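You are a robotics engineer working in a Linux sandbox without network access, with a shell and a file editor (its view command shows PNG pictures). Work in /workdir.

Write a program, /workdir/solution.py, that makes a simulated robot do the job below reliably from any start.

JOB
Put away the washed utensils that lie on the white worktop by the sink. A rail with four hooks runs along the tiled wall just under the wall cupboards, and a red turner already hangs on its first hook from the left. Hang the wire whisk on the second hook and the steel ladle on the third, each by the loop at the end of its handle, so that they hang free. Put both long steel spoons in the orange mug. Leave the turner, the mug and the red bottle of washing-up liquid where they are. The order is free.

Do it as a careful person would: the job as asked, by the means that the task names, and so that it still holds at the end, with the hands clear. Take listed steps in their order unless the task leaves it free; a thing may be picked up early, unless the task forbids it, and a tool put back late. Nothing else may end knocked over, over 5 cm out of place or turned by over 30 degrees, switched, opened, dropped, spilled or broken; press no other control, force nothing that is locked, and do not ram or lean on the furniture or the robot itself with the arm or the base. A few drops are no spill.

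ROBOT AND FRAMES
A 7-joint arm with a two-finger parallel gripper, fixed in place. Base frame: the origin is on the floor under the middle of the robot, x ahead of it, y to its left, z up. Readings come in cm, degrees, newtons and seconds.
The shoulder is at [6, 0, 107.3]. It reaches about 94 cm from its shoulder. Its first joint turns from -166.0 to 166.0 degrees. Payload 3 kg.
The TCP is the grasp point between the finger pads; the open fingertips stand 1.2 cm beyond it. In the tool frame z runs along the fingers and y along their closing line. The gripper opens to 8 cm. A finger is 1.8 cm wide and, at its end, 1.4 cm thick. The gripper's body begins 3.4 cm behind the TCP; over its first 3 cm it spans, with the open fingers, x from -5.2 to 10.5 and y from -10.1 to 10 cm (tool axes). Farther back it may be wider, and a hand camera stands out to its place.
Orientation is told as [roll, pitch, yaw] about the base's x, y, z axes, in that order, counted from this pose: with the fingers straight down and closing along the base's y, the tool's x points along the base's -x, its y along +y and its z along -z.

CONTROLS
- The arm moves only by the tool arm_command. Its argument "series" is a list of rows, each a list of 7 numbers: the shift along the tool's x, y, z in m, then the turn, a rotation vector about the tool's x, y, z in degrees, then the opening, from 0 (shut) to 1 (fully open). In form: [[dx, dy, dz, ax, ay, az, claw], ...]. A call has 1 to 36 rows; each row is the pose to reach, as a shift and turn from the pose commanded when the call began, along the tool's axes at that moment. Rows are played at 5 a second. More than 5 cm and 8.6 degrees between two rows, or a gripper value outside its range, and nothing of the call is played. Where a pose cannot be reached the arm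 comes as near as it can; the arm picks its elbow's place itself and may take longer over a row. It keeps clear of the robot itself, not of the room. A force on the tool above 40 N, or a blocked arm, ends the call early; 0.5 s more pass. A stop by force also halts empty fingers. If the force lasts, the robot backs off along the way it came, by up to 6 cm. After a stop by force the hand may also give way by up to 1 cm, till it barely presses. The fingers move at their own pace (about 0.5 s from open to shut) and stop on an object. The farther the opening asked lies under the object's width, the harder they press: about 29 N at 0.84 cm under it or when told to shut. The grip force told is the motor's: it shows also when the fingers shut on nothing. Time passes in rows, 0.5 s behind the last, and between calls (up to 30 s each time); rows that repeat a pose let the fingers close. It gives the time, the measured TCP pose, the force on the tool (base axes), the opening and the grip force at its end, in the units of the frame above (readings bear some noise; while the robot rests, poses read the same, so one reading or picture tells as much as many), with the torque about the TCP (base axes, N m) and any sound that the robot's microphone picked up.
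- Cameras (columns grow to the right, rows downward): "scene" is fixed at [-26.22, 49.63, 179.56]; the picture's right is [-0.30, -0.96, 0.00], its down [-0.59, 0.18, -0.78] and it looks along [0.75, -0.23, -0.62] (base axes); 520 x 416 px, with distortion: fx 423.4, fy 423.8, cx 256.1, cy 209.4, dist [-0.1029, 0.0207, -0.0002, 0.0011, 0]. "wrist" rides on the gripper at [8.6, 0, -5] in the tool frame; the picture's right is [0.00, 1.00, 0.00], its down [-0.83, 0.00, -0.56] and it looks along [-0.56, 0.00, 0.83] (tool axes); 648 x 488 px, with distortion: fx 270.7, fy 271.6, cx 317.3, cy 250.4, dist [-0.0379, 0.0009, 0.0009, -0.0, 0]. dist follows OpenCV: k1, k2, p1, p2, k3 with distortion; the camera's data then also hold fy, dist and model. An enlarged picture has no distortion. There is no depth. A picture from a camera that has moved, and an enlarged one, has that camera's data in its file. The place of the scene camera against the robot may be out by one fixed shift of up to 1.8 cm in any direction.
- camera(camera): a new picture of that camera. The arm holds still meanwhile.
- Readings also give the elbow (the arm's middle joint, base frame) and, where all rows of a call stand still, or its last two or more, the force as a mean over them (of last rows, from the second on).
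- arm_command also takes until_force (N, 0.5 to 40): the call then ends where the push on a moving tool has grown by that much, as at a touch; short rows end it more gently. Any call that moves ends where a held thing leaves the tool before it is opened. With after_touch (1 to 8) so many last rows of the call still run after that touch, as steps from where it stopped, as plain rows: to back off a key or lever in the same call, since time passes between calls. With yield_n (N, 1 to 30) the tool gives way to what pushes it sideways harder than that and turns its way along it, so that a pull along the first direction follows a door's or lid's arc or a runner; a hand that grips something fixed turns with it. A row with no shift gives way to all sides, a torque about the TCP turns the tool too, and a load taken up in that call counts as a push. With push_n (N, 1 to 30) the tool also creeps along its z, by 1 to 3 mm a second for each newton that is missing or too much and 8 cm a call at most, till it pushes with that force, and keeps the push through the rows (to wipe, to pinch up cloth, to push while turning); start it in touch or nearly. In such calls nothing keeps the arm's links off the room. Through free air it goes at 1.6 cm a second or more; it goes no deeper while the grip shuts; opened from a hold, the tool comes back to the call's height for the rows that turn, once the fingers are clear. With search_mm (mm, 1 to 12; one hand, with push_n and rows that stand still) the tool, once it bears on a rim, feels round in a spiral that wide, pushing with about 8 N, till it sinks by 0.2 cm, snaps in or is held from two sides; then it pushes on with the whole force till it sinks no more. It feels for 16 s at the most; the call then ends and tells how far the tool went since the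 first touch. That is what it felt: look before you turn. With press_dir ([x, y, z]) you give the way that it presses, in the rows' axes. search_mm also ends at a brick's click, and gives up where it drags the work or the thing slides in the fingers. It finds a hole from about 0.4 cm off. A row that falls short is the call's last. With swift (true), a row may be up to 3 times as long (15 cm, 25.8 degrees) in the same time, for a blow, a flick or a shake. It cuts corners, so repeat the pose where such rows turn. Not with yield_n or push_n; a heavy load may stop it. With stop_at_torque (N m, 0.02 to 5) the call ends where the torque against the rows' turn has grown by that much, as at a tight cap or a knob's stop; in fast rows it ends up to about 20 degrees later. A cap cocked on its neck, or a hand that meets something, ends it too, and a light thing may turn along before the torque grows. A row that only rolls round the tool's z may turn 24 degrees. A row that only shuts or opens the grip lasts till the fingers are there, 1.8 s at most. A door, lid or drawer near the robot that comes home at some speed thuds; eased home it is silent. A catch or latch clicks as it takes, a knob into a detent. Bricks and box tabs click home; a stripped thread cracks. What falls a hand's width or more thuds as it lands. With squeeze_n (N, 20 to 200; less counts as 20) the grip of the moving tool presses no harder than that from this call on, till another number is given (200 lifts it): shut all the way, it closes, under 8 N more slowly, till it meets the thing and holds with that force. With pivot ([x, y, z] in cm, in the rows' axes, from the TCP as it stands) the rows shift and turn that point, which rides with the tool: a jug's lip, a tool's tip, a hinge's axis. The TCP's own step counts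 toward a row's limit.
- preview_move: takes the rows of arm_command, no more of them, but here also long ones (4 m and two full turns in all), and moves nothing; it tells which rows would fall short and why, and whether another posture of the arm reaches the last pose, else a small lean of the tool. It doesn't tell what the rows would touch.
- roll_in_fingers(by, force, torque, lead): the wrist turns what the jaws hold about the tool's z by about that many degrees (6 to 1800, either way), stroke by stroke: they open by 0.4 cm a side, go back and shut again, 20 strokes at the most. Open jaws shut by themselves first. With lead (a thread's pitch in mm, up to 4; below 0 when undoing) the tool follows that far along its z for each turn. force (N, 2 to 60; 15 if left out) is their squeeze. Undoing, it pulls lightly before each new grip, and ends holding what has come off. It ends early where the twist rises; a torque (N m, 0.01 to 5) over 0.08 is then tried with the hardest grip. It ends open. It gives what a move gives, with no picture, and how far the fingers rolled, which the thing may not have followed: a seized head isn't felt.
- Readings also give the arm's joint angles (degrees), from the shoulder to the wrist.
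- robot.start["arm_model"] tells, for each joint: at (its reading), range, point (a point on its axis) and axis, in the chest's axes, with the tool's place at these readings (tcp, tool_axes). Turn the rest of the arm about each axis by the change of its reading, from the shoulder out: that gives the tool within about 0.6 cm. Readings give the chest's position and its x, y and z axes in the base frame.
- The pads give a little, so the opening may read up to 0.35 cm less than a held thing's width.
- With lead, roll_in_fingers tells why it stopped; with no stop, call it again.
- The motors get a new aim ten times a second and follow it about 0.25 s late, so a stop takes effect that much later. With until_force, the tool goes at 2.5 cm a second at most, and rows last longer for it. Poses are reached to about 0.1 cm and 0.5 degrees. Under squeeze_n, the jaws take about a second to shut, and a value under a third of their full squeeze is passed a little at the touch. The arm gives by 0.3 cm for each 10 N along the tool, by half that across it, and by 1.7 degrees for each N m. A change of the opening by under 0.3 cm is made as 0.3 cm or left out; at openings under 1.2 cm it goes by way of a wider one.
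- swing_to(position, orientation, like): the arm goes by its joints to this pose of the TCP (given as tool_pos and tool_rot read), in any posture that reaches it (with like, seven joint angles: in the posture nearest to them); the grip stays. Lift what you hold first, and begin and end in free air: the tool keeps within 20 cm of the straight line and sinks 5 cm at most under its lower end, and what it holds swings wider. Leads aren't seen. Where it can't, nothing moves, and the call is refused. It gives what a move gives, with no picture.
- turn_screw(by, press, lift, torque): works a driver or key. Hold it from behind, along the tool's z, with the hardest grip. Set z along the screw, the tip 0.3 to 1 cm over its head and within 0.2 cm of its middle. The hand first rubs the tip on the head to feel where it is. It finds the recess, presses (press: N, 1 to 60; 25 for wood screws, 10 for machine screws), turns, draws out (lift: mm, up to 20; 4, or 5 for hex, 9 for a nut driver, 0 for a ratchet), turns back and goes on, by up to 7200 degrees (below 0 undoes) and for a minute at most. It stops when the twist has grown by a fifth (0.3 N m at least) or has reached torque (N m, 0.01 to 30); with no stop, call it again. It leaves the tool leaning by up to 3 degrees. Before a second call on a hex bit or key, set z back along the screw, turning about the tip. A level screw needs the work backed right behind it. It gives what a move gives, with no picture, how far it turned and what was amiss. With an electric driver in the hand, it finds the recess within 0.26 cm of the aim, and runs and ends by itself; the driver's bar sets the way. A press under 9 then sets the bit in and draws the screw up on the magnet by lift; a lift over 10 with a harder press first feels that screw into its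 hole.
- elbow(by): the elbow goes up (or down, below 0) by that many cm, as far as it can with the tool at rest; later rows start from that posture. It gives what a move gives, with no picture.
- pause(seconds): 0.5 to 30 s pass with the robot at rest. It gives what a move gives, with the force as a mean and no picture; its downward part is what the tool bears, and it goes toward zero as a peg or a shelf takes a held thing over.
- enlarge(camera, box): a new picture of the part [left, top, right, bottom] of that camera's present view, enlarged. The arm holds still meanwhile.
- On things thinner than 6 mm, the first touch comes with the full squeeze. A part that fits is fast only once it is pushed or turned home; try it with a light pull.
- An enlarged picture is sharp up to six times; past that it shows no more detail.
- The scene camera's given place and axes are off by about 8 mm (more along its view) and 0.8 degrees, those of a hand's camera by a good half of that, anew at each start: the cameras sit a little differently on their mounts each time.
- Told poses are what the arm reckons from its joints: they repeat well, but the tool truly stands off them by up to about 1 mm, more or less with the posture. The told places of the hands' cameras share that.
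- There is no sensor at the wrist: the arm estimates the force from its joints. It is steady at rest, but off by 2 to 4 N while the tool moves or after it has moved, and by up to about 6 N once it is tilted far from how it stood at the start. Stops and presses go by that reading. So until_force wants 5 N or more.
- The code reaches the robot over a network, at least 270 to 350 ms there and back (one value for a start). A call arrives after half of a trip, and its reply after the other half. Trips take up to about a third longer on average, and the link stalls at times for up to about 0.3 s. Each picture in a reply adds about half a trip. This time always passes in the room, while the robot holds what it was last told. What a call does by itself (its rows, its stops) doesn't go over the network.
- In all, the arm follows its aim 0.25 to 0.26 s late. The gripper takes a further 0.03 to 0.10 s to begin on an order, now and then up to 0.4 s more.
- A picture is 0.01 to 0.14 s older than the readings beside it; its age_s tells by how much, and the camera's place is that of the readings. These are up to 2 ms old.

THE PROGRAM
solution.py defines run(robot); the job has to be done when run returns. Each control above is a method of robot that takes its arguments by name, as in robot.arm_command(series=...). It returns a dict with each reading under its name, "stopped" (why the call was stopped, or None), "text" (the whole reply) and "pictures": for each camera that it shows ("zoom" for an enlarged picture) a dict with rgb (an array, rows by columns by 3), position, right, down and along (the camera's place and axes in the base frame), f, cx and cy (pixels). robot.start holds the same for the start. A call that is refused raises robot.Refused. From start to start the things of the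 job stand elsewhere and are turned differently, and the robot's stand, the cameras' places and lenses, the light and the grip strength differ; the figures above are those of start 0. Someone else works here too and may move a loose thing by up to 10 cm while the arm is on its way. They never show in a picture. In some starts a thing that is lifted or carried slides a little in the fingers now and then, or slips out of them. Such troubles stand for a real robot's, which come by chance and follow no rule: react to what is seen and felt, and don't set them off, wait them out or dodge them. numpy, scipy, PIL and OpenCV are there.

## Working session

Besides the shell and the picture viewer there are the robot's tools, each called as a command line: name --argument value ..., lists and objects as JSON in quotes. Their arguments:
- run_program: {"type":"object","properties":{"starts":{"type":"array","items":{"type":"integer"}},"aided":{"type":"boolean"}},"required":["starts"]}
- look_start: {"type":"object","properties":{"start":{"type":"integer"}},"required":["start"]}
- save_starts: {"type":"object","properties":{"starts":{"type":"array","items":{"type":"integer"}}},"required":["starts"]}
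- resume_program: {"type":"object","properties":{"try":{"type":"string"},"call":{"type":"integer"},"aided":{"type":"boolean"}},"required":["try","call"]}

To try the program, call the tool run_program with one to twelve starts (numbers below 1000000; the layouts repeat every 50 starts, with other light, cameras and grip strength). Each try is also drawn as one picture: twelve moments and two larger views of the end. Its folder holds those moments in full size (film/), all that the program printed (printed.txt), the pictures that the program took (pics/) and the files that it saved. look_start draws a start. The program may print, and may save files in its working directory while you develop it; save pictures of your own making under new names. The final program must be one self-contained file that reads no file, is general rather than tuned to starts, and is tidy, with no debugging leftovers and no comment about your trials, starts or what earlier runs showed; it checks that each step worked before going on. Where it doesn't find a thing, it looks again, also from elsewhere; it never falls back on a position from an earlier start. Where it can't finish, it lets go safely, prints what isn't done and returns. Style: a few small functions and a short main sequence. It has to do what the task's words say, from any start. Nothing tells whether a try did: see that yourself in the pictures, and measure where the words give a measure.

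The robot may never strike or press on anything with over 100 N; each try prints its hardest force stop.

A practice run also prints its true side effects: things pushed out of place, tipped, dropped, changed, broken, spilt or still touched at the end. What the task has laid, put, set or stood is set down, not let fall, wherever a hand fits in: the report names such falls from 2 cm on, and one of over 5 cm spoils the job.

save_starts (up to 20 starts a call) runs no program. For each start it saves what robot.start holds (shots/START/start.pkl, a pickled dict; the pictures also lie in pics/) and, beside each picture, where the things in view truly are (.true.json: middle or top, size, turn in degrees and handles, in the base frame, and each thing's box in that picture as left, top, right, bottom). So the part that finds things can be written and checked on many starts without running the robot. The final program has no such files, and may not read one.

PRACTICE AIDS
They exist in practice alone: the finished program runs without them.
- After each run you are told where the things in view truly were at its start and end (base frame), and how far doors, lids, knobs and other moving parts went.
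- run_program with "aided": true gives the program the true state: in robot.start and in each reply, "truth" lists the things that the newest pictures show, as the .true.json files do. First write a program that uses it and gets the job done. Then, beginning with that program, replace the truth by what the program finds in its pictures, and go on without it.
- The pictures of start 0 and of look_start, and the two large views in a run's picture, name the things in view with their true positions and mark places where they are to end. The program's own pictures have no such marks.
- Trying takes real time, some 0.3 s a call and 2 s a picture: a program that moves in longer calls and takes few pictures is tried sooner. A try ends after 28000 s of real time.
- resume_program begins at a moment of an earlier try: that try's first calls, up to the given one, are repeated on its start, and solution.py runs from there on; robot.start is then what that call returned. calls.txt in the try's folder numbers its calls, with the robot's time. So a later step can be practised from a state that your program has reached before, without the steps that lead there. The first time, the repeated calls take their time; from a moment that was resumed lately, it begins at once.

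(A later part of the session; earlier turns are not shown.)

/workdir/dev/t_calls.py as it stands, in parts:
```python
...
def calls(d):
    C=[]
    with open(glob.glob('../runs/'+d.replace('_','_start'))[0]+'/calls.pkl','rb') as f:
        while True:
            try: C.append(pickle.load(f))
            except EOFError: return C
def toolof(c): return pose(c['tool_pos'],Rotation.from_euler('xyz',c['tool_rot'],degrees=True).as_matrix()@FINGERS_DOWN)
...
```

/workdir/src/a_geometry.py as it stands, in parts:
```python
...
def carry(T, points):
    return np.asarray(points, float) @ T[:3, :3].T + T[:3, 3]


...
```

```bash
cd /workdir && cp -r src /tmp/src_bak4 && cat dev/ed.py dev/env.py dev/dry.py dev/t_calls.py dev/t_v.py dev/fits.py; ls runs | tail -12
```

```text
def sub(f,a,b):
    f='/workdir/src/'+f; s=open(f).read(); assert s.count(a)==1,(f,a,s.count(a)); open(f,'w').write(s.replace(a,b))
def cut(f,a,b,new):
    f='/workdir/src/'+f; s=open(f).read(); i=s.index(a); j=s.index(b,i) if b else len(s); open(f,'w').write(s[:i]+new+s[j:])
import sys,glob,pickle,json,time,types
sys.path.insert(0,'/workdir/dev')
from mont import mont
for _f in sorted(glob.glob('/workdir/src/[a-y]_*.py')): exec(compile(open(_f).read(),_f,'exec'))
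np.set_printoptions(precision=2,suppress=True,linewidth=200)
def L(f): return pickle.load(open(f,'rb'))
def things0(s):
    T={}
    for c in ('scene','wrist'):
        for t in json.load(open(f'/workdir/shots/{s}/pics/000_{c}.true.json'))['things']:
            T[(t['name'],tuple(t.get('centre',[0])))]=t
    return list(T.values())
def true_kitchen(ts):
    for t in ts:
        if 'hook' in t['name'] and 'top' in t:
            K=pose((*t['top'][:2],0))@turn(Z,t['yaw']+90)
            return K@pose(10*Y) if 'third' in t['name'] else K
def fake_arm(start): return Arm(types.SimpleNamespace(start=start))
def draw(view,outline,T,im=None,col=(0,255,0),rad=1):
    im=view.rgb.copy() if im is None else im
    P=carry(T,outline[:,:3]); t=outline[:,3:6]@T[:3,:3].T
    P=P+unit(np.cross(t,P-view.pose[:3,3]))*outline[:,6:]
    for p in view.project(P)[0]:
        if np.abs(p).max()<3000: cv2.circle(im,(int(p[0]*16),int(p[1]*16)),int(rad*16),col,-1,cv2.LINE_AA,4)
    return im
def load_run(d):
    arm=fake_arm(L(d+'/start.pkl')); vs=[]
    for f in sorted(glob.glob(d+'/view*.pkl')):
        r=L(f); p=r['pic']; p['rgb']=cv2.imdecode(p['rgb'],1); arm.reading=r['reading']; arm.base=r['base']; arm.mount=r['mount']
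        v=View(arm,p); v.tag=r['tag']; v.reading=r['reading']; v.base0=r['base']; v.mount0=r['mount']; vs.append(v)
    return arm,vs
def rectv(view,T,xr,yr,ppc=60,gain=1,grid=1):
    xs=np.arange(xr[0],xr[1],1/ppc); ys=np.arange(yr[1],yr[0],-1/ppc)
    P=carry(T,np.stack([*np.meshgrid(xs,ys),np.zeros((len(ys),len(xs)))],-1))
    im=np.clip(view.sample(view.rgb,P)*float(gain),0,255).astype(np.uint8); ov=im.copy()
    if grid:
      for x in np.arange(np.ceil(xr[0]/grid)*grid,xr[1],grid):
        A=int(round((x-xr[0])*ppc)); cv2.line(ov,(A,0),(A,im.shape[0]),(0,255,255),1)
        for o in (im,ov): cv2.putText(o,'%g'%x,(A+2,12),0,.4,(255,0,0),1)
      for y in np.arange(np.ceil(yr[0]/grid)*grid,yr[1],grid):
        B=int(round((yr[1]-y)*ppc)); cv2.line(ov,(0,B),(im.shape[1],B),(0,255,255),1)
        for o in (im,ov): cv2.putText(o,'%g'%y,(2,B-2),0,.4,(255,0,0),1)
    return cv2.addWeighted(im,.7,ov,.3,0)
def note(*a): print(*a)
def view_ids(v): return ''
"""Kinematic dry run with true perception: python dry.py first last [shake] [mix]"""
from env import *
import env, os
G=env.__dict__
B=L('bases.pkl')
def truth_pose(base,t):
    n=t['name']; c=carry(base,t['centre']); yaw=t['yaw']+heading(base[:3,0])
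    if n=='long spoon': yaw+=-90 if SPOON_SIGN else 90
    return c,yaw
def scene(s):
    import t_find
    arm=fake_arm(L(f'/workdir/shots/{s}/start.pkl')); base=B[s]; P={}; ts=things0(s); K=true_kitchen(ts)
    if K is not None: base=np.linalg.inv(K)
    for t in ts:
        if t['name'] in t_find.KINDS:
            n=t['name'] if 'spoon' not in t['name'] else 'first spoon' if 'first spoon' not in P else 'second spoon'
            T=t_find.truth_pose(base,t); T[2,3]=KINDS[n].height; P[n]=T@KINDS[n].lying
        if t['name']=='mug': P['mug']=base@pose((*t['centre'][:2],100.3))@turn(Z,t['yaw'])@pose((-1.95,0,0))
    return base,P
if not os.path.exists('scenes.pkl'): pickle.dump([scene(s) for s in range(40)],open('scenes.pkl','wb'))
SC=L('scenes.pkl')
class Refused(Exception): pass
class Fake:
    Refused=Refused
    def __init__(s,start,base,P):
        s.start=start; s.base=base; s.P=P; s.q=np.array(start['joint angles'],float); s.w=8; s.hold=None; s.worst={}; s.n=0; s.hung={}; s.inmug=[]; s.log=[]
    def T(s): return link_poses(np.eye(4),s.q)[0,7]
    def read(s,stopped=None):
        T=s.T(); s.n+=1
        return dict(tool_pos=T[:3,3],tool_rot=Rotation.from_matrix(T[:3,:3]@FINGERS_DOWN).as_euler('xyz',degrees=True),gripper_width=s.w,stopped=stopped,ft_force=0,grip_force=0,time_s=0,**{'joint angles':s.q.copy()})
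    def who(s):
        f=sys._getframe(2); out=[]
        while f:
            if f.f_code.co_name not in('move','swing','travel','<genexpr>','arm_command','release','face','look_down'): out.append(f.f_code.co_name)
            f=f.f_back
        return out[0]
    def audit(s,qs):
        a=s.arm.emptied(); a.base=s.base; w=s.who()
        skip=[s.hold and s.hold[0],s.busy]+[n for n in HOOK_BALLS if w in('thread_whisk','thread_ladle','hang')]+s.inmug*(w=='stand_in_mug')
        a.clutter={n:carry_balls(T,KINDS[n].balls) for n,T in s.P.items() if n not in skip}|{n:b for n,b in HOOK_BALLS.items() if n not in skip}
        a.opening=s.w; a.refused=[]
        if s.hold and w!='stand_in_mug': b=KINDS[s.hold[0]].balls; a.load=carry_balls(s.hold[1],b[b[:,0]<-5])
        r=a.room(np.array(qs)).min(); s.worst[w]=min(s.worst.get(w,9),r)
        if r<-1 and VERBOSE: print_('AUDIT',w,r,qs[0],qs[-1],link_poses(s.base,np.array(qs))[:,3,2,2].round(2))
    def swing_to(s,position,orientation,like):
        q=np.array(like); s.audit(np.linspace(s.q,q,8)); s.q=q; s.track(); return s.read()
    def track(s):
        if s.hold: s.P[s.hold[0]]=s.base@s.T()@s.hold[1]
    def arm_command(s,series,until_force=None):
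        T0=s.arm.told; w=s.who(); qs=[s.q]; stop=None; before=s.base@s.T()
        for r in series:
            goal=T0@nudge(np.array(r[:6])*(100,100,100,1,1,1))
            q,ok=solve_joints(np.eye(4),goal,s.q,30)
            if not ok[0]: s.log.append('short in '+w); break
            if w=='thread_ladle' and until_force and carry(s.base@goal@s.hold[1],.75*X)[2]<SEAT+.25: stop='touch'; break
            if w=='thread_whisk' and until_force and abs(r[0])>.002 and abs(series[-1][0])>.01 and len(series)>12 and np.hypot(series[-1][0],series[-1][2])>.0125: stop='touch'; break
            s.q=q[0]; qs.append(s.q); s.track()
        s.audit(qs); op=series[-1][6]*8
        if w=='slide_clear' and until_force==14: s.P[s.busy]=pose((s.base@s.T()-before)[:3,3])@s.P[s.busy]
        if op==0 and w=='close_on': s.hold=(s.busy,between(s.base@s.T(),s.P[s.busy]))
        if s.hold and op>KINDS[s.hold[0]].width:
            n=s.hold[0]; s.hold=None; s.busy=n
            if w=='hang': s.hung[n]=1; s.P[n]=pose((0,HOOKS[n],SEAT))@hanging(n,-np.sign(s.P[n][1,2]))
            if w=='stand_in_mug': s.inmug.append(n); s.P[n]=leaning_in(s.P['mug'],heading(s.P[n][:3,0]),36)
        s.w=max(op,KINDS[s.hold[0]].width if s.hold else 0)
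        s.audit([s.q])
        return s.read(stop)
R=[None]; print_=print
class V:
    index=0
    def hide(s,b): pass
Arm.look=lambda s,*a: V()
_init=Arm.__init__
def init(s,robot): _init(s,robot); robot.arm=s; robot.busy=None
Arm.__init__=init
def bearings(arm): arm.base=R[0].base
def survey_(arm,stowed,stations):
    r=R[0]; r.busy=None
    for st in stations: look_down(arm,st,42,(*st[2:],0))
    out={n:T for n,T in r.P.items() if n not in r.hung and n not in r.inmug}
    for n,T in out.items(): arm.clutter[n]=carry_balls(T,KINDS[n].balls)
    return out
def closely(arm,name,place,spread=1):
    r=R[0]; T=r.P[name]
    if name!='mug': r.busy=name
    T=T if name!='whisk' else T@turn(X,-roll_of(T))
    seen=carry(np.linalg.inv(arm.tool@arm.lens),carry(T,KINDS[name].outline[:,:3])); u=seen[:,:2]/seen[:,2:]
    share=((np.abs(u[:,0])<1.15)&(u[:,1]>-.9)&(u[:,1]<.8)).mean()
    if share<.4: r.log.append('%s %.2f in view in %s'%(name,share,sys._getframe(1).f_code.co_name))
    arm.clutter[name]=carry_balls(T,KINDS[name].balls); return T
def fit_(views,outline,start,*a,**k):
    w=sys._getframe(1).f_code.co_name; r=R[0]
    if w=='find_loop': return r.P['whisk'],1
    if w=='<genexpr>':
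        f=sys._getframe(2)
        if f.f_code.co_name=='find_loop': return r.P['whisk'],1
        return start,float(f.f_locals['name'] in r.hung)
    if w=='see_standing': return (r.P[r.inmug[-1]],1) if r.inmug else (start,0)
    return start,1
def note_(*a):
    if a[0] in('FAILED','slide','lay down','refused'): R[0].log.append(' '.join(str(x) for x in a[:2]))
    if VERBOSE: print(*a)
G.update(get_bearings=bearings,survey=survey_,look_closely=closely,fit=fit_,see_held=lambda arm: None,note=note_,match=lambda v,o,p,*a:np.zeros(len(p)),print=lambda *a:R[0].log.append(a[0]) if a[0].startswith('Not') else None,ROUNDS=5)
def shaken(P,rng,names):
    for n in names:
        for _ in range(200):
            a=rng.uniform(0,360); T=pose(turn(Z,a)[:3,0]*rng.uniform(5,10))@P[n]; b=carry_balls(T,KINDS[n].balls)
            if on_worktop(b[:,:3],.5) and gap_to_boxes(b,FURNITURE[2:])>1 and gap_to_balls(b,np.vstack([carry_balls(P[m],KINDS[m].balls) for m in P if m!=n]))>1.5: P[n]=T; break
VERBOSE=os.environ.get('V')
if __name__=='__main__':
    shake=len(sys.argv)>3 and int(sys.argv[3]); mix=len(sys.argv)>4 and int(sys.argv[4])
    for s in range(int(sys.argv[1]),int(sys.argv[2])):
        rng=np.random.default_rng(s+1000*shake+77*mix); t0=time.time(); G['RANDOM']=np.random.default_rng(0)
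        b=(s+mix)%40; P=dict(SC[s][1]); miss=[n for n in KINDS if n not in P]
        for n in miss: P[n]=next(SC[k][1][n] for k in range(40) if n in SC[k][1] and gap_to_balls(carry_balls(SC[k][1][n],KINDS[n].balls),np.vstack([carry_balls(P[m],KINDS[m].balls) for m in P]))>2)
        P['whisk']=P['whisk']@turn(X,17 if not shake else rng.uniform(-60,60))
        if shake: shaken(P,rng,[rng.choice(['whisk','ladle']),rng.choice(['first spoon','second spoon','mug'])])
        if VERBOSE: pickle.dump((P,SC[b][0]),open('lastP.pkl','wb'))
        R[0]=r=Fake(L(f'/workdir/shots/{b}/start.pkl'),SC[b][0],P); G['run'](r)
        print(s,miss or '','%ds %d calls'%(time.time()-t0,r.n),list(r.hung)+r.inmug if len(r.hung)+len(r.inmug)<4 else 'OK',{k:round(v,1) for k,v in r.worst.items() if v<0},r.log,flush=True)
from env import *
def calls(d):
    C=[]
    with open(glob.glob('../runs/'+d.replace('_','_start'))[0]+'/calls.pkl','rb') as f:
        while True:
            try: C.append(pickle.load(f))
            except EOFError: return C
def toolof(c): return pose(c['tool_pos'],Rotation.from_euler('xyz',c['tool_rot'],degrees=True).as_matrix()@FINGERS_DOWN)
if __name__=='__main__':
  d,t0,t1,nm=sys.argv[1],float(sys.argv[2]),float(sys.argv[3]),sys.argv[4]
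  np.set_printoptions(precision=1)
  for c in calls(d):
    if t0<=c['time_s']<=t1:
        T=toolof(c); K=c['base']@T; Ti=np.linalg.inv(T)
        ts=[np.r_[carry(Ti,t['centre']),carry(Ti,t['handles'][0]) if t.get('handles') else []] for t in c.get('truth',[]) if nm in t['name'] and 'centre' in t]
        print(c['time_s'],c['who'],'at',K[:3,3],'up',K[2,:3],'w %.2f'%c['gripper_width'],c['grip_force'],c['ft_force'],np.array2string(min(ts,key=lambda p:np.linalg.norm(p[:3])),precision=2) if ts else '',(c['stopped'] or '')[:50])
from fits import *
# usage: cols width run:spec ...   spec = vN (view) or N (fit on view N, last one)
ims=[];lab=[];cache={}
for a in sys.argv[3:]:
    r,specs=a.split(':'); d=glob.glob('../runs/'+r.replace('_','_start'))[0]
    if d not in cache: cache[d]=(*load_run(d),load_fits(d))
    arm,vs,F=cache[d]
    for sp in specs.split(','):
        if sp[0]=='v': ims.append(vs[int(sp[1:])].rgb); lab.append(r+' '+sp); continue
        i=int(sp.rstrip('c')); f=[f for f in F if i in f['ids']][-1]
        ims.append(overlay(arm,vs,f,i,30*(sp[-1]=='c'))); lab.append('%s %s v%d %.2f'%(r,f['by'],i,f['score']))
mont(ims,'/workdir/v/a.png',int(sys.argv[1]),int(sys.argv[2]),int(int(sys.argv[2])*.753),labels=lab)
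from env import *
def load_fits(d):
    F=[]
    with open(d+'/fits.pkl','rb') as f:
        while True:
            try: F.append(pickle.load(f))
            except EOFError: return F
def overlay(arm,vs,f,i,crop=None):
    arm.base,arm.mount=f['base'],f['mount']; v=vs[i].in_hand() if f['riding'] else vs[i]
    im=draw(v,f['outline'],f['start'],col=(255,0,0),rad=.7); im=draw(v,f['outline'],f['T'],im,rad=.9)
    if crop:
        p=v.project(carry(f['T'],f['outline'][:,:3]))[0]; lo=np.clip(p.min(0)-crop,0,None).astype(int); hi=(p.max(0)+crop).astype(int)
        if (hi>lo+5).all() and lo[0]<im.shape[1]-5 and lo[1]<im.shape[0]-5: im=im[lo[1]:hi[1],lo[0]:hi[0]]
    return im
if __name__=='__main__':
    d=sys.argv[1]; arm,vs=load_run(d); F=load_fits(d)
    if len(sys.argv)==2:
        for k,f in enumerate(F):
            if len(f['ids'])>1 or f['by'] not in('settle','refine_kitchen') or f['ids'][0]>3: print(k,f['by'],f['ids'],'%.2f'%f['score'],as_six(between(f['start'],f['T'])))
    else:
        ims=[];lab=[]
        for a in sys.argv[4:]:
            if a[0]=='v': ims.append(vs[int(a[1:])].rgb); lab.append(a+' '+vs[int(a[1:])].tag); continue
            k=int(a.rstrip('c')); f=F[k]
            for i in f['ids']: ims.append(overlay(arm,vs,f,i,30*(a[-1]=='c'))); lab.append('%d %s v%d %.2f'%(k,f['by'],i,f['score']))
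        mont(ims,'/workdir/v/a.png',int(sys.argv[2]),int(sys.argv[3]),int(int(sys.argv[3])*.753),labels=lab)
026_start62
026_start64
027_start64
028_start50
029_start50
030_start50
031_start55
031_start64
031_start68
031_start72
031_start73
031_start76
```

```bash
cd /workdir && cut -c1-200 runs/031_73/log.txt; ls runs/031_73 | head -20
```

```text
cut: runs/031_73/log.txt: No such file or directory
ls: cannot access 'runs/031_73': No such file or directory
```

```bash
cd /workdir && cut -c1-200 runs/031_start73/log.txt; cd dev; python t_calls.py 031_73 150 330 ladle | cut -c1-220
```

```text
[0/6] kitchen 0.70 [46.46 68.44  0.    0.    0.   45.19]
[22/39] spot mug 0.90 [-51.17 -48.96] -83.58
[22/48] spot ladle 0.70 [-22.5  -24.26] -0.26
[22/57] spot first spoon 1.00 [-40.   -37.54] -167.95
[22/67] spot second spoon 0.82 [-34.78 -62.91] -110.14
[22/80] spot whisk 0.56 [-22.5  -13.03] 0.48
[95/153] hook whisk 0.67 [ -0.08  -0.32 142.57] [5, 6]
[108/166] close whisk 0.90 [-0.34  0.12 -0.02 -0.    0.    0.05] 7
[117/177] close whisk 0.65 [ 0.04  0.06  0.   -0.04 -0.    0.59] 9
[117/181] loop 0.55 [-22.73 -12.93  92.07] 16.33 [8, 10]
[135/201] close whisk 0.82 [  0.15  -0.38   0.03 -16.25  -0.45  -1.06] 11
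[137/204] close whisk 0.80 [  0.01   0.15  -0.04 -16.36   0.06   0.43] 12
[141/209] down [-0.    0.07 -0.2  -0.24  0.28  0.18] [-0.7, -0.2, -0.1] stopped in row 6: the force on the tool changed by as much as was asked; the commanded pose now lies on the row's line, as far a
[143/211] grip 1.95 40.10
[144/214]    TRUE in hand pick [-4.58 -0.04 -1.59  2.87 -0.04  1.55] 
[146/218] held whisk 1.28 [ 0.   -0.01  0.   -0.   -0.    0.06] 1.95 13
[146/218] bar 0.02 0.65
[146/226] plan 121 [array([-86., -39.,   6.]), array([-60., -90., -10.])] [  95.95    3.73  -25.01  102.27 -105.9    74.81 -142.51]
[162/255] held whisk 0.90 [-0.   -0.21 -0.   -0.   -0.   -0.26] 1.95 14
[162/255] bar 0.08 0.45
[170/270] hook again 0.43 [ 0.07 -0.1  -0.07] [15, 16, 17]
[170/272] held whisk 0.53 [-0.   -0.06 -0.    0.   -0.   -0.25] 1.95 18
[170/272] bar -0.04 0.45
[176/281] lowered 0 [-1.38  0.06  0.92] [3.2, -2.8, 1.4] None
[177/284] tug [-1.54  0.09  0.88] [3.2, 2.1, 2.6] stopped in row 6: the force on the tool changed by as much as was asked; the commanded pose now lies on the row's line, as far along as the tool got
[183/296] swung [0.4, -0.9, 0.8] None
[188/302]    TRUE in hand hang [-2.81 -4.85 -3.8   3.45 -1.96  0.52] [ 1.77 -4.81 -2.21  0.58 -1.91 -1.02]
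[193/313] hangs whisk 0.74 19
[219/348] hook ladle 0.64 [ -0.06 -10.35 142.61] [20, 21]
[240/378] close ladle 0.71 [ 0.55 -0.58 -0.05  0.03  0.    0.34] 22
[243/382] close ladle 1.04 [ 0.16  0.37 -0.01  0.01 -0.    0.16] 23
[247/387] down [ 0.   -0.03 -0.13 -0.01 -0.    0.13] [-1.1, 0.3, 1.0] None
[249/389] grip 1.22 39.80
[250/392]    TRUE in hand pick [ 1.6  -0.07 -2.96  6.91  0.02  0.16] 
[252/397] held ladle 1.15 [ 0.   -0.11  0.09  0.    0.62 -0.39] 1.22 24
[252/398] plan 0 [array([ 83., -62.,  48.]), array([ 83., -62.,  48.])] [ 51.04  20.78 -20.48  88.13 103.63 104.2   94.17]
[261/411]    TRUE in hand thread_ladle [ 1.52 -0.14 -3.04  7.06  0.04 -0.32] [-0.08 -0.07 -0.08  0.15  0.03 -0.48]
[264/417]    TRUE in hand thread_ladle [ 1.34 -0.07 -3.07  7.11 -0.01 -0.88] [-0.18  0.07 -0.02  0.05 -0.06 -0.56]
[276/440]    TRUE in hand thread_ladle [ 1.65  0.   -3.6   7.52 -0.   -1.56] [ 0.3   0.07 -0.53  0.42  0.01 -0.68]
[276/442] held ladle 0.41 [-0.    0.25  0.25  0.   -2.9  -0.16] 1.19 25
[286/461] lowered 0 [-0.03  1.16 -1.18] [-2.8, -2.2, -1.7] None expected 0.53
[291/473] held ladle 0.59 [-0.    0.09 -0.06  0.   -5.99 -0.67] 1.19 26
[295/483]    TRUE in hand thread_ladle [ 1.94  0.1  -3.96  7.88  0.   -2.36] [ 0.3   0.1  -0.37  0.36  0.   -0.8 ]
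[301/495] lowered -0.30 [-0.3   1.19 -1.2 ] [-2.1, -0.8, -1.5] None expected 0.53
[306/507] held ladle 0.46 [-0.    0.01 -0.13 -0.   -8.23  0.4 ] 1.16 27
[310/518]    TRUE in hand thread_ladle [ 1.75  0.02 -3.98  7.79 -0.13 -2.67] [-0.19 -0.09 -0.01 -0.09 -0.13 -0.31]
[316/532] lowered 0.30 [-0.05  0.99 -0.59] [-2.4, -3.2, -0.8] stopped in row 23: the force on the tool changed by as much as was asked; the commanded pose now lies on the row's line, as far along as t
[316/534] held ladle 0.53 [-0.   -0.09 -0.18 -0.   -2.95  1.75] 1.19 28
[318/538] swung [-2.0, -2.4, 0.9] None
[323/547]    TRUE in hand hang [ 1.83  2.88 -4.36  7.69  1.43 -3.03] [ 0.08  2.87 -0.38 -0.1   1.56 -0.36]
[343/578] hangs ladle 0.62 29
[354/593] close first spoon 1.21 [ 0.15  0.03  0.    0.   -0.   -0.17] 30
[356/596] close first spoon 0.99 [ 0.01  0.03  0.   -0.    0.    0.05] 31
[360/601] down [ 0.   -0.02 -0.15  0.   -0.2   0.02] [-1.7, -0.9, 2.2] None
[362/604] grip 0.76 40.50
[364/607]    TRUE in hand pick [-5.34  0.    1.59] 
[366/612] held first spoon 1.08 [-0.13  0.   -0.11 -0.    0.77  0.27] 0.76 32
[366/613] mug plan (150, 24, 60) 9 [ 62.15 -12.97 -31.9  117.28 -31.66  99.06 -44.14]
[373/627] held first spoon 1.18 [ 0.26 -0.01 -0.11  0.   -0.22 -0.02] 0.76 33
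[373/631] close mug 0.86 [ 0.11 -0.35  0.    0.   -0.    2.35] 34
[377/636]    TRUE in hand stand_in_mug [-5.3  -0.06  1.99] [ 0.05 -0.06  0.4 ]
[384/646] lowered 0.28 [1.4, -4.6, 3.2] stopped in row 28: the force on the tool changed by as much as was asked; the commanded pose now lies on the row's line, as far along as the tool got 0.76
[386/649]    TRUE in hand stand_in_mug [-5.89  1.16  2.57] [-0.59  1.22  0.58]
[392/656] stands 0.94 142.77 [-0.07 -0.35 -0.   -0.    0.85 -4.74] 35
[392/657] slide second spoon [-3.  0.  0.] [  -9.22    0.38    1.22 -145.57   84.04   25.67] 8
[400/667] close second spoon 1.06 [-0.08 -0.05 -0.    0.   -0.   -0.02] 36
[409/679] slid [-1.3, 0.0, 4.7] None
[415/690] close second spoon 1.09 [ 0.12 -0.03  0.   -0.01  0.    0.62] 37
[418/693] close second spoon 0.97 [ 0.16 -0.    0.    0.   -0.   -0.  ] 38
[422/697] down [ 0.    0.02 -0.08  0.1  -0.14 -0.09] [-3.3, -1.0, 3.0] None
[424/700] grip 0.76 39.80
[425/703]    TRUE in hand pick [-5.31  0.01  1.45] 
[427/707] held second spoon 1.02 [-0.02 -0.09 -0.01  0.    0.45  0.19] 0.76 39
[427/708] mug plan (150, 30, 0) 8 [ 26.1   17.5  -26.13  82.15  -2.84 115.59 -18.38]
[437/726]    TRUE in hand stand_in_mug [-5.26 -0.05  1.76] [ 0.05 -0.06  0.31]
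[438/730] held second spoon 0.97 [ 0.02  0.12 -0.21  0.   -2.37 -0.33] 0.76 40
[438/732] close mug 0.89 [-0.13  0.11  0.    0.   -0.    0.11] 41
[449/748] lowered 0.01 [-1.4, -1.7, 0.0] None 0.76
[451/751]    TRUE in hand stand_in_mug [-4.92 -0.28  2.57] [ 0.34 -0.22  0.82]
[455/757] stands 0.80 150.49 [-0.42 -0.08  0.3   0.    0.98  0.27] 42
[468/775] hangs whisk 0.75 43
[473/783] hangs ladle 0.64 44
[499/825] spot mug 0.72 [-51.13 -48.99] -83.55
[499/829] spot first spoon 0.36 [  5.9  -12.03] 88.11
[499/834] spot second spoon 0.35 [  5.93 -11.6 ] 88.01
[518/857] stands 0.93 151.71 [-0.47  0.15  0.2  -0.    1.61  0.85] 50
155.9 thread_whisk at [-26.6 -15.  110.1] up [ 0.3  0.2 -0.9] w 1.95 39.6 [-0.1, 1.9, -2.3] [-15.34   4.68  11.84 -11.04   4.93  16.22] 
157.5 thread_whisk at [-20.9 -15.7 116.7] up [ 0.3  0.6 -0.7] w 1.95 39.4 [1.9, -0.8, -0.9] [-23.36  -9.2   11.8  -19.48 -10.14  16.47] 
159.1 thread_whisk at [-15.6 -13.1 126.4] up [ 0.3  0.9 -0.3] w 1.95 40.1 [3.0, -0.9, -0.8] [-31.63 -22.52   3.35 -28.31 -25.22   7.76] 
160.5 thread_whisk at [-13.7 -10.1 131.8] up [ 0.3  1.  -0. ] w 1.95 40.1 [2.9, -1.5, -0.3] [-35.92 -27.17  -4.   -32.96 -30.76   0.  ] 
162.5 thread_whisk at [-12.5  -6.1 137.3] up [0.3 0.9 0.2] w 1.95 39.7 [2.6, -1.9, -0.1] [-40.3  -29.53 -12.67 -37.72 -33.96  -9.29] 
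164.6 thread_whisk at [ -9.1  -4.1 137. ] up [0.3 0.9 0.2] w 1.95 40.4 [2.5, -2.6, -0.2] [-43.8  -27.95 -13.6  -41.21 -32.38 -10.22] 
167.7 thread_whisk at [-10.9  -5.1 141.8] up [0.3 0.9 0.2] w 1.95 39.9 [3.0, -2.3, -0.1] [-43.38 -33.02 -14.06 -40.8  -37.46 -10.68] 
169.5 thread_whisk at [ -9.1  -4.  141.7] up [0.3 0.9 0.2] w 1.95 39.8 [1.4, -2.0, 0.6] [-45.26 -32.28 -14.57 -42.68 -36.72 -11.19] 
172.4 thread_whisk at [ -9.   -4.1 141.6] up [0.3 0.9 0.2] w 1.95 40.1 [2.3, -1.6, 0.2] [-44.9  -32.62 -14.6  -42.29 -37.02 -11.2 ] 
175.5 thread_whisk at [ -9.   -4.1 140. ] up [0.3 0.9 0.2] w 1.95 40.2 [3.2, -2.8, 1.4] [-44.5  -31.11 -14.27 -41.89 -35.51 -10.87] 
177.4 thread_whisk at [ -9.1  -4.1 140. ] up [0.3 0.9 0.2] w 1.95 40.0 [3.2, 2.1, 2.6] [-44.26 -31.14 -14.56 -41.68 -35.54 -11.14] stopped in row 6: the force on the tool changed by
183.3 hang at [ -1.9  -4.6 134.6] up [0.7 0.4 0.6] w 1.95 40.0 [0.4, -0.9, 0.8] [-36.56  19.39 -37.36 -39.3   14.38 -35.1 ] 
187.7 hang at [ -1.9  -4.6 134.6] up [0.7 0.4 0.6] w 7.89 0.1 [0.7, -2.5, 1.3] [-36.93  19.32 -37.04 -39.65  14.32 -34.74] 
190.0 hang at [ -6.   -2.  131.2] up [0.7 0.4 0.6] w 7.89 0.5 [1.4, -3.0, 1.9] [-36.87  19.28 -31.07 -39.59  14.27 -28.78] 
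191.7 see_hanging at [-13.8   1.5 128.9] up [0.8 0.5 0.4] w 7.89 0.0 [1.7, -3.1, 0.1] [-37.57  14.16 -26.11 -40.67  10.15 -22.66] 
193.3 see_hanging at [-23.8   4.6 124.9] up [0.8 0.5 0.3] w 7.89 0.0 [1.2, -1.0, 0.0] [-37.24  11.97 -18.26 -40.63   9.24 -13.93] 
196.2 find_hook at [-16.1   0.2 130.7] up [0.7 0.5 0.4] w 7.89 0.0 [0.9, -2.7, -0.1] [-39.15   8.98 -25.38 -42.11   5.03 -21.71] 
197.7 find_hook at [ -9.9  -5.1 135.7] up [0.7 0.5 0.5] w 7.89 0.0 [1.8, -3.3, 1.0] [-39.91   8.02 -32.14 -42.29   3.11 -29.33] 
199.8 find_hook at [ -9.9 -10.9 131.8] up [0.9 0.3 0.3] w 7.89 0.0 [2.5, -2.1, 1.1] [-38.55  16.76 -20.99 -41.09  12.12 -17.86] 
201.5 find_hook at [-11.1 -15.4 127.3] up [1.  0.1 0.1] w 7.89 0.0 [1.5, -1.6, 0.6] [-32.8   23.74 -10.15 -35.45  19.26  -6.88] 
202.9 find_hook at [-13.  -18.5 122.5] up [ 1.  -0.2 -0.2] w 7.89 0.1 [3.0, -0.2, 1.0] [-23.64  27.57  -0.66 -26.49  23.2    2.58] 
204.3 find_hook at [-15.3 -20.  117.8] up [ 0.8 -0.3 -0.4] w 7.89 0.1 [3.0, -0.9, 0.1] [-12.83  27.41   7.17 -16.01  23.1   10.18] 
206.2 find_hook at [-19.9 -18.3 110.2] up [ 0.4 -0.3 -0.8] w 7.89 0.0 [0.9, 0.1, 0.5] [ 6.98 15.15 15.78  2.75 11.35 18.1 ] 
208.0 find_hook at [-22.3 -12.2 107.2] up [ 0.2  0.1 -1. ] w 7.89 0.1 [1.4, 0.6, -0.9] [15.64 -6.3  14.08 10.28 -8.76 15.79] 
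209.8 find_hook at [-21.2  -5.8 109.9] up [ 0.2  0.5 -0.8] w 7.89 0.0 [-1.6, -1.0, -0.9] [ 10.06 -25.75   3.85   4.1  -26.23   5.27] 
211.3 find_hook at [-19.3  -3.8 113. ] up [ 0.4  0.7 -0.6] w 7.89 0.1 [-1.7, 0.5, -1.9] [  3.84 -31.52  -3.81  -2.11 -31.03  -2.39] 
212.9 find_hook at [-16.8  -3.1 117.2] up [ 0.5  0.7 -0.4] w 7.89 0.0 [-3.8, 0.0, -0.7] [ -3.57 -33.86 -12.22  -9.35 -32.42 -10.71] 
214.4 find_hook at [-14.   -4.  121.8] up [ 0.7  0.7 -0.2] w 7.89 0.0 [-2.2, -1.2, -0.1] [-10.39 -32.7  -20.78 -15.88 -30.46 -19.17] 
215.8 find_hook at [-11.3  -6.7 126.5] up [0.9 0.5 0.1] w 7.89 0.1 [-1.2, -2.4, -1.3] [-15.74 -28.29 -29.28 -20.88 -25.41 -27.53] 
217.3 find_hook at [ -9.  -11.1 131. ] up [0.9 0.3 0.4] w 7.89 0.1 [-3.3, -2.7, -0.2] [-18.44 -21.85 -37.01 -23.22 -18.45 -35.2 ] 
218.8 find_hook at [ -7.6 -17.1 134.8] up [ 0.8 -0.   0.6] w 7.89 0.0 [0.5, -1.8, -0.3] [-18.13 -14.34 -43.58 -22.56 -10.46 -41.83] 
222.8 close_on at [ -9.5 -14.9 132.6] up [0.8 0.4 0.4] w 7.89 0.0 [-1.5, -2.0, 0.6] [-15.26 -22.19 -38.35 -20.59 -19.87 -36.35] 
224.3 close_on at [-11.8 -13.4 130.2] up [0.7 0.7 0.3] w 7.89 0.0 [-2.5, -1.4, 0.3] [ -8.61 -28.91 -32.07 -14.3  -28.27 -29.86] 
225.8 close_on at [-14.2 -12.3 127.6] up [0.4 0.9 0.1] w 7.89 0.1 [-2.2, -0.8, -0.6] [  1.37 -31.91 -25.64  -4.19 -33.   -23.27] 
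227.2 close_on at [-16.8 -11.8 124.9] up [-0.  1. -0.] w 7.89 0.0 [-1.5, -0.3, 0.0] [ 11.88 -30.02 -19.2    6.95 -32.68 -16.7 ] 
229.5 close_on at [-19.4 -11.8 122. ] up [-0.4  0.9 -0.2] w 7.89 0.1 [-2.6, 0.1, -0.6] [ 20.75 -23.65 -12.81  16.87 -27.62 -10.2 ] 
231.7 close_on at [-22.1 -12.3 119.6] up [-0.6  0.7 -0.3] w 7.89 0.0 [-0.8, -0.5, -0.9] [ 25.98 -14.35  -7.14  23.53 -19.3   -4.45] 
233.2 close_on at [-24.8 -13.3 117.2] up [-0.8  0.4 -0.5] w 7.89 0.0 [-0.6, 1.3, -0.9] [26.69 -3.97 -1.76 25.91 -9.42  0.97] 
234.6 close_on at [-27.3 -14.5 114.9] up [-0.8  0.  -0.6] w 7.89 0.0 [-1.1, -0.8, -1.3] [22.97  4.87  2.84 23.95 -0.53  5.6 ] 
236.1 close_on at [-31.3 -17.  111. ] up [-0.6 -0.2 -0.8] w 7.89 0.1 [-2.1, -0.2, -0.6] [13.91  8.72  7.39 16.51  3.91 10.18] 
237.6 close_on at [-34.8 -19.7 108.1] up [-0.3 -0.3 -0.9] w 7.89 0.0 [-0.4, 0.1, -1.1] [ 6.37  7.28  9.52 10.4   3.61 12.36] 
239.0 close_on at [-37.5 -22.2 105.7] up [-0.  -0.2 -1. ] w 7.89 0.1 [-1.1, 0.9, -1.1] [ 2.34  3.38  9.76  7.35  1.45 12.73] 
240.5 close_on at [-39.6 -24.2 104.1] up [ 0.1  0.  -1. ] w 7.89 0.0 [-0.4, 0.2, 0.0] [ 2.37  0.06  8.95  7.61  0.2  12.14] 
243.0 close_on at [-38.4 -24.9  96.1] up [ 0.1  0.  -1. ] w 2.97 0.0 [0.7, 0.2, 0.0] [ 1.88 -0.62  0.92  7.12 -0.45  4.12] 
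244.9 close_on at [-38.2 -24.5  96.1] up [ 0.1  0.  -1. ] w 2.97 0.1 [0.2, -0.1, -1.0] [ 1.66 -0.27  0.9   6.9  -0.12  4.09] 
247.3 close_on at [-37.8 -24.5  92.3] up [ 0.1  0.  -1. ] w 2.94 0.0 [-1.1, 0.3, 1.0] [ 1.68 -0.26 -2.98  6.92 -0.1   0.22] 
248.9 close_on at [-37.8 -24.5  92.3] up [ 0.1  0.  -1. ] w 1.22 39.8 [-0.7, 0.0, 2.0] [ 1.68 -0.12 -2.98  6.99  0.1   0.23] 
250.4 pick at [-37.8 -24.5  94.2] up [ 0.1 -0.  -1. ] w 1.22 39.7 [1.3, 0.1, -1.6] [ 1.6  -0.07 -2.96  6.91  0.02  0.16] 
252.4 pick at [-37.8 -24.6 105.2] up [ 0.1  0.  -1. ] w 1.22 40.1 [-0.7, 1.4, -2.8] [ 1.57 -0.09 -2.94  6.96  0.07  0.19] 
255.0 thread_ladle at [-36.8 -24.3 105.9] up [ 0.  -0.1 -1. ] w 1.22 39.3 [-1.8, 0.3, -1.4] [ 1.64 -0.09 -2.97  6.96  0.07  0.21] 
256.4 thread_ladle at [-35.7 -23.6 106.5] up [-0.1 -0.1 -1. ] w 1.22 39.9 [-1.9, 0.7, -1.9] [ 1.63 -0.11 -2.98  7.    0.05  0.18] 
257.9 thread_ladle at [-34.5 -22.8 107.4] up [-0.2 -0.1 -1. ] w 1.22 39.8 [-1.6, 0.3, -2.7] [ 1.65 -0.17 -3.02  6.94  0.04  0.12] 
259.3 thread_ladle at [-33.1 -21.6 108.3] up [-0.4 -0.  -0.9] w 1.22 39.7 [0.3, 1.2, -1.7] [ 1.65 -0.12 -2.94  7.    0.02  0.15] 
260.7 thread_ladle at [-31.5 -20.4 109.5] up [-0.4  0.1 -0.9] w 1.22 40.1 [-0.3, 1.0, -1.1] [ 1.52 -0.14 -3.04  7.06  0.04 -0.32] 
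262.2 thread_ladle at [-29.7 -19.  110.8] up [-0.4  0.3 -0.8] w 1.22 40.2 [-1.2, -1.4, -2.6] [ 1.44 -0.11 -3.01  6.99  0.03 -0.36] 
264.0 thread_ladle at [-25.8 -16.1 113.9] up [-0.2  0.7 -0.7] w 1.22 40.2 [-3.0, 0.9, -2.4] [ 1.34 -0.07 -3.07  7.11 -0.01 -0.88] 
265.4 thread_ladle at [-23.7 -14.8 115.7] up [-0.   0.8 -0.6] w 1.22 40.2 [-1.7, -0.1, -3.0] [ 1.31 -0.09 -3.09  7.06  0.04 -0.83] 
266.9 thread_ladle at [-21.5 -13.5 117.6] up [ 0.2  0.8 -0.5] w 1.22 39.6 [-2.0, -0.6, -2.7] [ 1.33 -0.03 -3.1   7.08  0.04 -0.8 ] 
268.3 thread_ladle at [-19.4 -12.3 119.8] up [ 0.5  0.8 -0.4] w 1.22 39.8 [-2.8, 1.5, -1.1] [ 1.35 -0.13 -3.08  7.11  0.03 -0.83] 
269.8 thread_ladle at [-17.4 -11.3 122. ] up [ 0.7  0.6 -0.3] w 1.22 40.1 [-1.5, -2.4, -1.3] [ 1.3  -0.09 -3.1   7.11  0.01 -0.81] 
271.2 thread_ladle at [-15.5 -10.5 124.4] up [ 0.9  0.4 -0.2] w 1.22 40.2 [-3.8, -1.2, -1.9] [ 1.35 -0.13 -3.16  7.11  0.04 -0.87] 
272.8 thread_ladle at [-13.6 -10.  126.7] up [ 1.   0.2 -0.1] w 1.22 40.2 [-2.8, -1.3, -2.5] [ 1.32 -0.08 -3.14  7.12  0.04 -0.92] 
274.2 thread_ladle at [-12.2  -9.7 129.2] up [ 1.  -0.1  0.1] w 1.22 40.3 [-2.6, -1.8, -0.9] [ 1.31 -0.13 -3.05  7.14 -0.01 -0.83] 
275.7 thread_ladle at [-10.8  -9.7 131.6] up [ 0.9 -0.3  0.2] w 1.19 39.7 [-0.3, -2.9, -2.0] [ 1.65  0.   -3.6   7.52 -0.   -1.56] 
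280.5 thread_ladle at [ -5.4  -7.6 129.2] up [ 0.9 -0.3  0.1] w 1.19 39.8 [-2.6, -2.2, -1.4] [ 1.73  0.01 -3.67  7.53 -0.05 -1.59] 
285.9 thread_ladle at [ -5.6  -7.1 125.8] up [ 0.9 -0.3  0.1] w 1.19 40.3 [-2.8, -2.2, -1.7] [ 1.62  0.04 -3.64  7.55 -0.02 -1.7 ] 
290.6 thread_ladle at [-10.6  -9.3 131.4] up [ 0.9 -0.3  0.1] w 1.19 40.1 [-2.9, -2.2, -2.5] [ 1.61  0.02 -3.6   7.54 -0.04 -1.67] 
295.4 thread_ladle at [ -5.6  -7.6 129.1] up [ 0.9 -0.3  0. ] w 1.16 39.8 [-2.1, -1.6, -2.6] [ 1.94  0.1  -3.96  7.88  0.   -2.36] 
300.8 thread_ladle at [ -5.8  -7.1 125.7] up [ 0.9 -0.3  0. ] w 1.16 39.4 [-2.1, -0.8, -1.5] [ 1.83  0.04 -4.02  7.87 -0.08 -2.58] 
305.5 thread_ladle at [-10.8  -9.4 131.4] up [ 0.9 -0.3  0. ] w 1.16 39.7 [-2.6, -1.6, -1.1] [ 1.77  0.05 -3.98  7.85 -0.   -2.61] 
310.3 thread_ladle at [ -5.   -7.8 129.1] up [ 0.9 -0.3 -0.1] w 1.19 40.3 [-3.6, -4.0, -2.9] [ 1.75  0.02 -3.98  7.79 -0.13 -2.67] 
316.0 thread_ladle at [ -5.3  -7.4 126.2] up [ 0.9 -0.3 -0.1] w 1.19 39.8 [-2.4, -3.2, -0.8] [ 1.76 -0.01 -4.1   7.79 -0.13 -2.78] stopped in row 23: the force on the tool changed b
318.5 hang at [ -6.   -8.4 126.6] up [ 0.9 -0.4 -0.2] w 1.19 39.9 [-2.0, -2.4, 0.9] [ 1.69 -0.11 -4.06  7.74 -0.21 -2.8 ] 
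323.3 hang at [ -6.   -8.3 126.5] up [ 0.9 -0.4 -0.1] w 7.79 0.3 [-2.3, -2.5, 0.5] [ 1.83  2.88 -4.36  7.69  1.43 -3.03] 
325.6 hang at [ -5.6 -14.2 127.4] up [ 0.9 -0.4 -0.1] w 7.79 0.0 [-2.5, -1.1, -1.0] [2.68 5.69 1.61 8.27 3.35 2.92] 
```

```bash
cd /workdir/dev && cat > t_lad.py <<'EOF'
from t_calls import *
from fits import *
# true ladle pose in the tool's frame from truth centre + handle
def true_held(c,C=np.array([-14.35,0,3.62]),H=None):
    Ti=np.linalg.inv(toolof(c))
    ts=[t for t in c.get('truth',[]) if 'ladle' in t['name'] and 'centre' in t]
    if not ts: return None
    return carry(Ti,ts[0]['centre']),carry(Ti,ts[0]['handles'][0])
if __name__=='__main__':
  for d in sys.argv[1:]:
    print('==',d); last=None
    for c in calls(d):
        if c['holding']=='ladle':
            r=true_held(c)
            if r is None: continue
            Hi=np.linalg.inv(c['held']); a,b=carry(Hi,r[0]),carry(Hi,r[1]); v=b-a
            row=np.r_[a,b,np.degrees(np.arctan2(v[2],v[0]))]
            if last is None or np.abs(row-last)[:6].max()>.2: print(c['time_s'],c['who'],'TCP on ladle',Hi[:3,3],'centre',a,'handle',b,'ang %.1f len %.2f'%(row[6],np.linalg.norm(v)),c['gripper_width'],c['grip_force']); last=row
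EOF
python t_lad.py 031_55 031_64 031_68 031_72 031_73 031_76 | cut -c1-200
```

```text
== 031_55
253.3 pick TCP on ladle [-16.01   0.     1.19] centre [-14.44   0.22   4.14] handle [-8.81  0.05  1.38] ang -26.0 len 6.27 1.21 36.6
254.8 pick TCP on ladle [-16.01   0.     1.19] centre [-13.8    0.03  -3.47] handle [-8.56 -0.07 -6.67] ang -31.5 len 6.14 0.0 28.7
384.1 pick TCP on ladle [-17.01  -0.     1.31] centre [-13.13   0.23   3.98] handle [-7.81  0.07  0.87] ang -30.4 len 6.17 1.12 36.8
390.9 thread_ladle TCP on ladle [-17.01   0.17   1.37] centre [-13.29   0.36   4.13] handle [-7.78  0.25  1.23] ang -27.8 len 6.22 1.12 37.2
401.8 thread_ladle TCP on ladle [-17.01   0.17   1.37] centre [-10.87  18.05 -35.11] handle [ -4.9   18.04 -36.8 ] ang -15.8 len 6.21 0.0 28.3
403.2 free_hand TCP on ladle [-17.01   0.17   1.37] centre [-11.34  20.05 -36.77] handle [ -5.34  19.82 -38.4 ] ang -15.1 len 6.23 0.0 28.3
== 031_64
249.9 pick TCP on ladle [-17.02   0.     1.25] centre [-14.14   0.21   4.03] handle [-8.75  0.09  0.91] ang -30.1 len 6.23 1.18 39.4
259.1 thread_ladle TCP on ladle [-17.02  -0.11   1.26] centre [-14.11  -0.04   3.99] handle [-8.87 -0.05  0.71] ang -32.0 len 6.18 1.18 39.3
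280.6 thread_ladle TCP on ladle [-17.02  -0.12   1.43] centre [-14.27   0.06   4.26] handle [-8.82  0.02  1.35] ang -28.1 len 6.17 1.18 39.4
287.0 hang TCP on ladle [-17.02  -0.13   1.5 ] centre [-14.13   0.07   4.2 ] handle [-8.8  -0.03  1.08] ang -30.3 len 6.18 1.18 38.9
291.9 hang TCP on ladle [-17.02  -0.13   1.5 ] centre [-14.03  -3.21   4.49] handle [-8.89 -1.87  1.44] ang -30.7 len 6.12 7.76 0.2
== 031_68
423.2 pick TCP on ladle [-15.9   -0.     1.17] centre [-14.27   0.12   4.21] handle [-8.45  0.11  2.04] ang -20.4 len 6.21 1.22 20.8
425.2 pick TCP on ladle [-15.9   -0.     1.17] centre [-15.61   0.02   4.21] handle [-9.39  0.01  4.11] ang -0.9 len 6.22 1.19 20.9
430.0 lay_down TCP on ladle [-15.9   -0.     1.17] centre [-15.4    0.01   4.3 ] handle [-9.21  0.04  3.94] ang -3.4 len 6.20 1.19 21.2
433.4 lay_down TCP on ladle [-15.9   -0.     1.17] centre [-13.62   0.02   4.04] handle [-8.28  0.04  0.86] ang -30.8 len 6.22 1.19 21.1
555.1 pick TCP on ladle [-15.99   0.     1.17] centre [-12.51   0.01   3.89] handle [-7.18  0.02  0.77] ang -30.3 len 6.17 1.16 20.7
561.1 thread_ladle TCP on ladle [-15.99   0.02   1.42] centre [-12.59   0.07   4.13] handle [-7.22  0.17  1.  ] ang -30.2 len 6.22 1.16 21.1
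573.3 thread_ladle TCP on ladle [-15.98   0.04   1.71] centre [-12.72  -0.02   4.51] handle [-7.24  0.11  1.66] ang -27.5 len 6.17 1.16 20.5
579.2 thread_ladle TCP on ladle [-15.98   0.04   1.71] centre [-12.55  -0.     4.49] handle [-7.17 -0.33  1.49] ang -29.2 len 6.17 1.22 20.5
582.5 hang TCP on ladle [-15.97   0.16   1.89] centre [-12.31   0.43   4.4 ] handle [-7.14  0.27  1.02] ang -33.2 len 6.18 1.19 21.1
587.5 hang TCP on ladle [-15.97   0.16   1.89] centre [-11.91   4.5    4.39] handle [-7.09  2.14  1.41] ang -31.7 len 6.14 7.77 0.4
== 031_72
378.4 pick TCP on ladle [-17.03   0.     1.29] centre [-13.43   0.14   3.98] handle [-8.05 -0.02  0.86] ang -30.1 len 6.23 1.12 44.0
379.6 pick TCP on ladle [-17.03   0.     1.29] centre [-13.51   0.06  -2.29] handle [-8.13 -0.1  -5.51] ang -30.9 len 6.27 0.0 33.7
508.9 pick TCP on ladle [-16.92   0.     1.28] centre [-12.77   0.13   3.96] handle [-7.46 -0.05  0.85] ang -30.4 len 6.16 1.09 43.6
510.4 pick TCP on ladle [-16.92   0.     1.28] centre [-12.96  -0.04  -3.05] handle [-7.66 -0.08 -6.27] ang -31.2 len 6.20 0.0 32.9
770.3 pick TCP on ladle [-16.98  -0.     1.27] centre [-13.39   0.14   4.03] handle [-8.01  0.02  0.81] ang -30.9 len 6.27 1.12 44.2
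782.4 thread_ladle TCP on ladle [-16.97   0.15   1.48] centre [-13.24   0.34   4.15] handle [-8.    0.18  0.85] ang -32.1 len 6.19 1.12 43.9
802.0 thread_ladle TCP on ladle [-16.98   0.14   1.67] centre [-13.38   0.24   4.4 ] handle [-8.09  0.14  1.22] ang -30.9 len 6.18 1.12 43.5
806.9 thread_ladle TCP on ladle [-16.98   0.14   1.67] centre [-13.42   0.36   4.52] handle [-8.    0.26  1.46] ang -29.4 len 6.22 1.12 44.2
814.0 hang TCP on ladle [-16.98   0.14   1.57] centre [-13.32  -2.88   5.03] handle [-8.08 -1.51  1.98] ang -30.2 len 6.22 7.99 0.3
== 031_73
250.4 pick TCP on ladle [-15.98   0.     1.16] centre [-14.38   0.07   4.12] handle [-9.07 -0.02  1.  ] ang -30.5 len 6.16 1.22 39.7
257.9 thread_ladle TCP on ladle [-15.98   0.11   1.07] centre [-14.37   0.29   4.1 ] handle [-9.05  0.12  1.03] ang -30.0 len 6.15 1.22 39.8
260.7 thread_ladle TCP on ladle [-15.98   0.11   1.07] centre [-14.5    0.26   4.13] handle [-8.93  0.11  1.47] ang -25.5 len 6.18 1.22 40.1
264.0 thread_ladle TCP on ladle [-15.98   0.11   1.07] centre [-14.67   0.19   4.15] handle [-8.89  0.17  2.03] ang -20.2 len 6.17 1.22 40.2
275.7 thread_ladle TCP on ladle [-15.98   0.11   1.07] centre [-14.38   0.12   4.69] handle [-8.48  0.16  2.71] ang -18.5 len 6.22 1.19 39.7
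280.5 thread_ladle TCP on ladle [-15.99  -0.14   0.82] centre [-14.12  -0.13   4.42] handle [-8.41 -0.02  2.11] ang -22.0 len 6.17 1.19 39.8
295.4 thread_ladle TCP on ladle [-15.99  -0.23   0.88] centre [-13.49  -0.29   4.52] handle [-7.85 -0.06  2.08] ang -23.4 len 6.15 1.16 39.8
300.8 thread_ladle TCP on ladle [-15.99  -0.23   0.88] centre [-13.6   -0.23   4.6 ] handle [-7.83  0.02  2.3 ] ang -21.7 len 6.22 1.16 39.4
310.3 thread_ladle TCP on ladle [-15.97  -0.24   1.01] centre [-13.16  -0.23   4.33] handle [-7.75  0.    1.36] ang -28.8 len 6.18 1.19 40.3
323.3 hang TCP on ladle [-15.96  -0.15   1.19] centre [-12.83  -3.1    4.67] handle [-7.72 -1.72  1.48] ang -32.0 len 6.17 7.79 0.3
== 031_76
419.0 pick TCP on ladle [-16.91  -0.     1.31] centre [-12.89   0.21   4.02] handle [-7.56  0.15  0.91] ang -30.2 len 6.17 1.12 33.9
437.3 thread_ladle TCP on ladle [-16.91   0.09   1.43] centre [-13.03   0.14   4.11] handle [-7.61  0.01  1.13] ang -28.8 len 6.18 1.12 33.8
454.3 thread_ladle TCP on ladle [-16.91  -0.27   1.54] centre [-13.21  -0.13   4.26] handle [-7.73 -0.21  1.34] ang -28.1 len 6.21 1.12 34.3
464.5 hang TCP on ladle [-16.91  -0.38   1.65] centre [-13.06  -0.47   4.21] handle [-7.75 -0.45  1.15] ang -30.0 len 6.13 1.12 33.9
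469.4 hang TCP on ladle [-16.91  -0.38   1.65] centre [-12.93  -4.47   4.18] handle [-7.8  -2.45  1.33] ang -29.0 len 6.21 8.01 0.1
```

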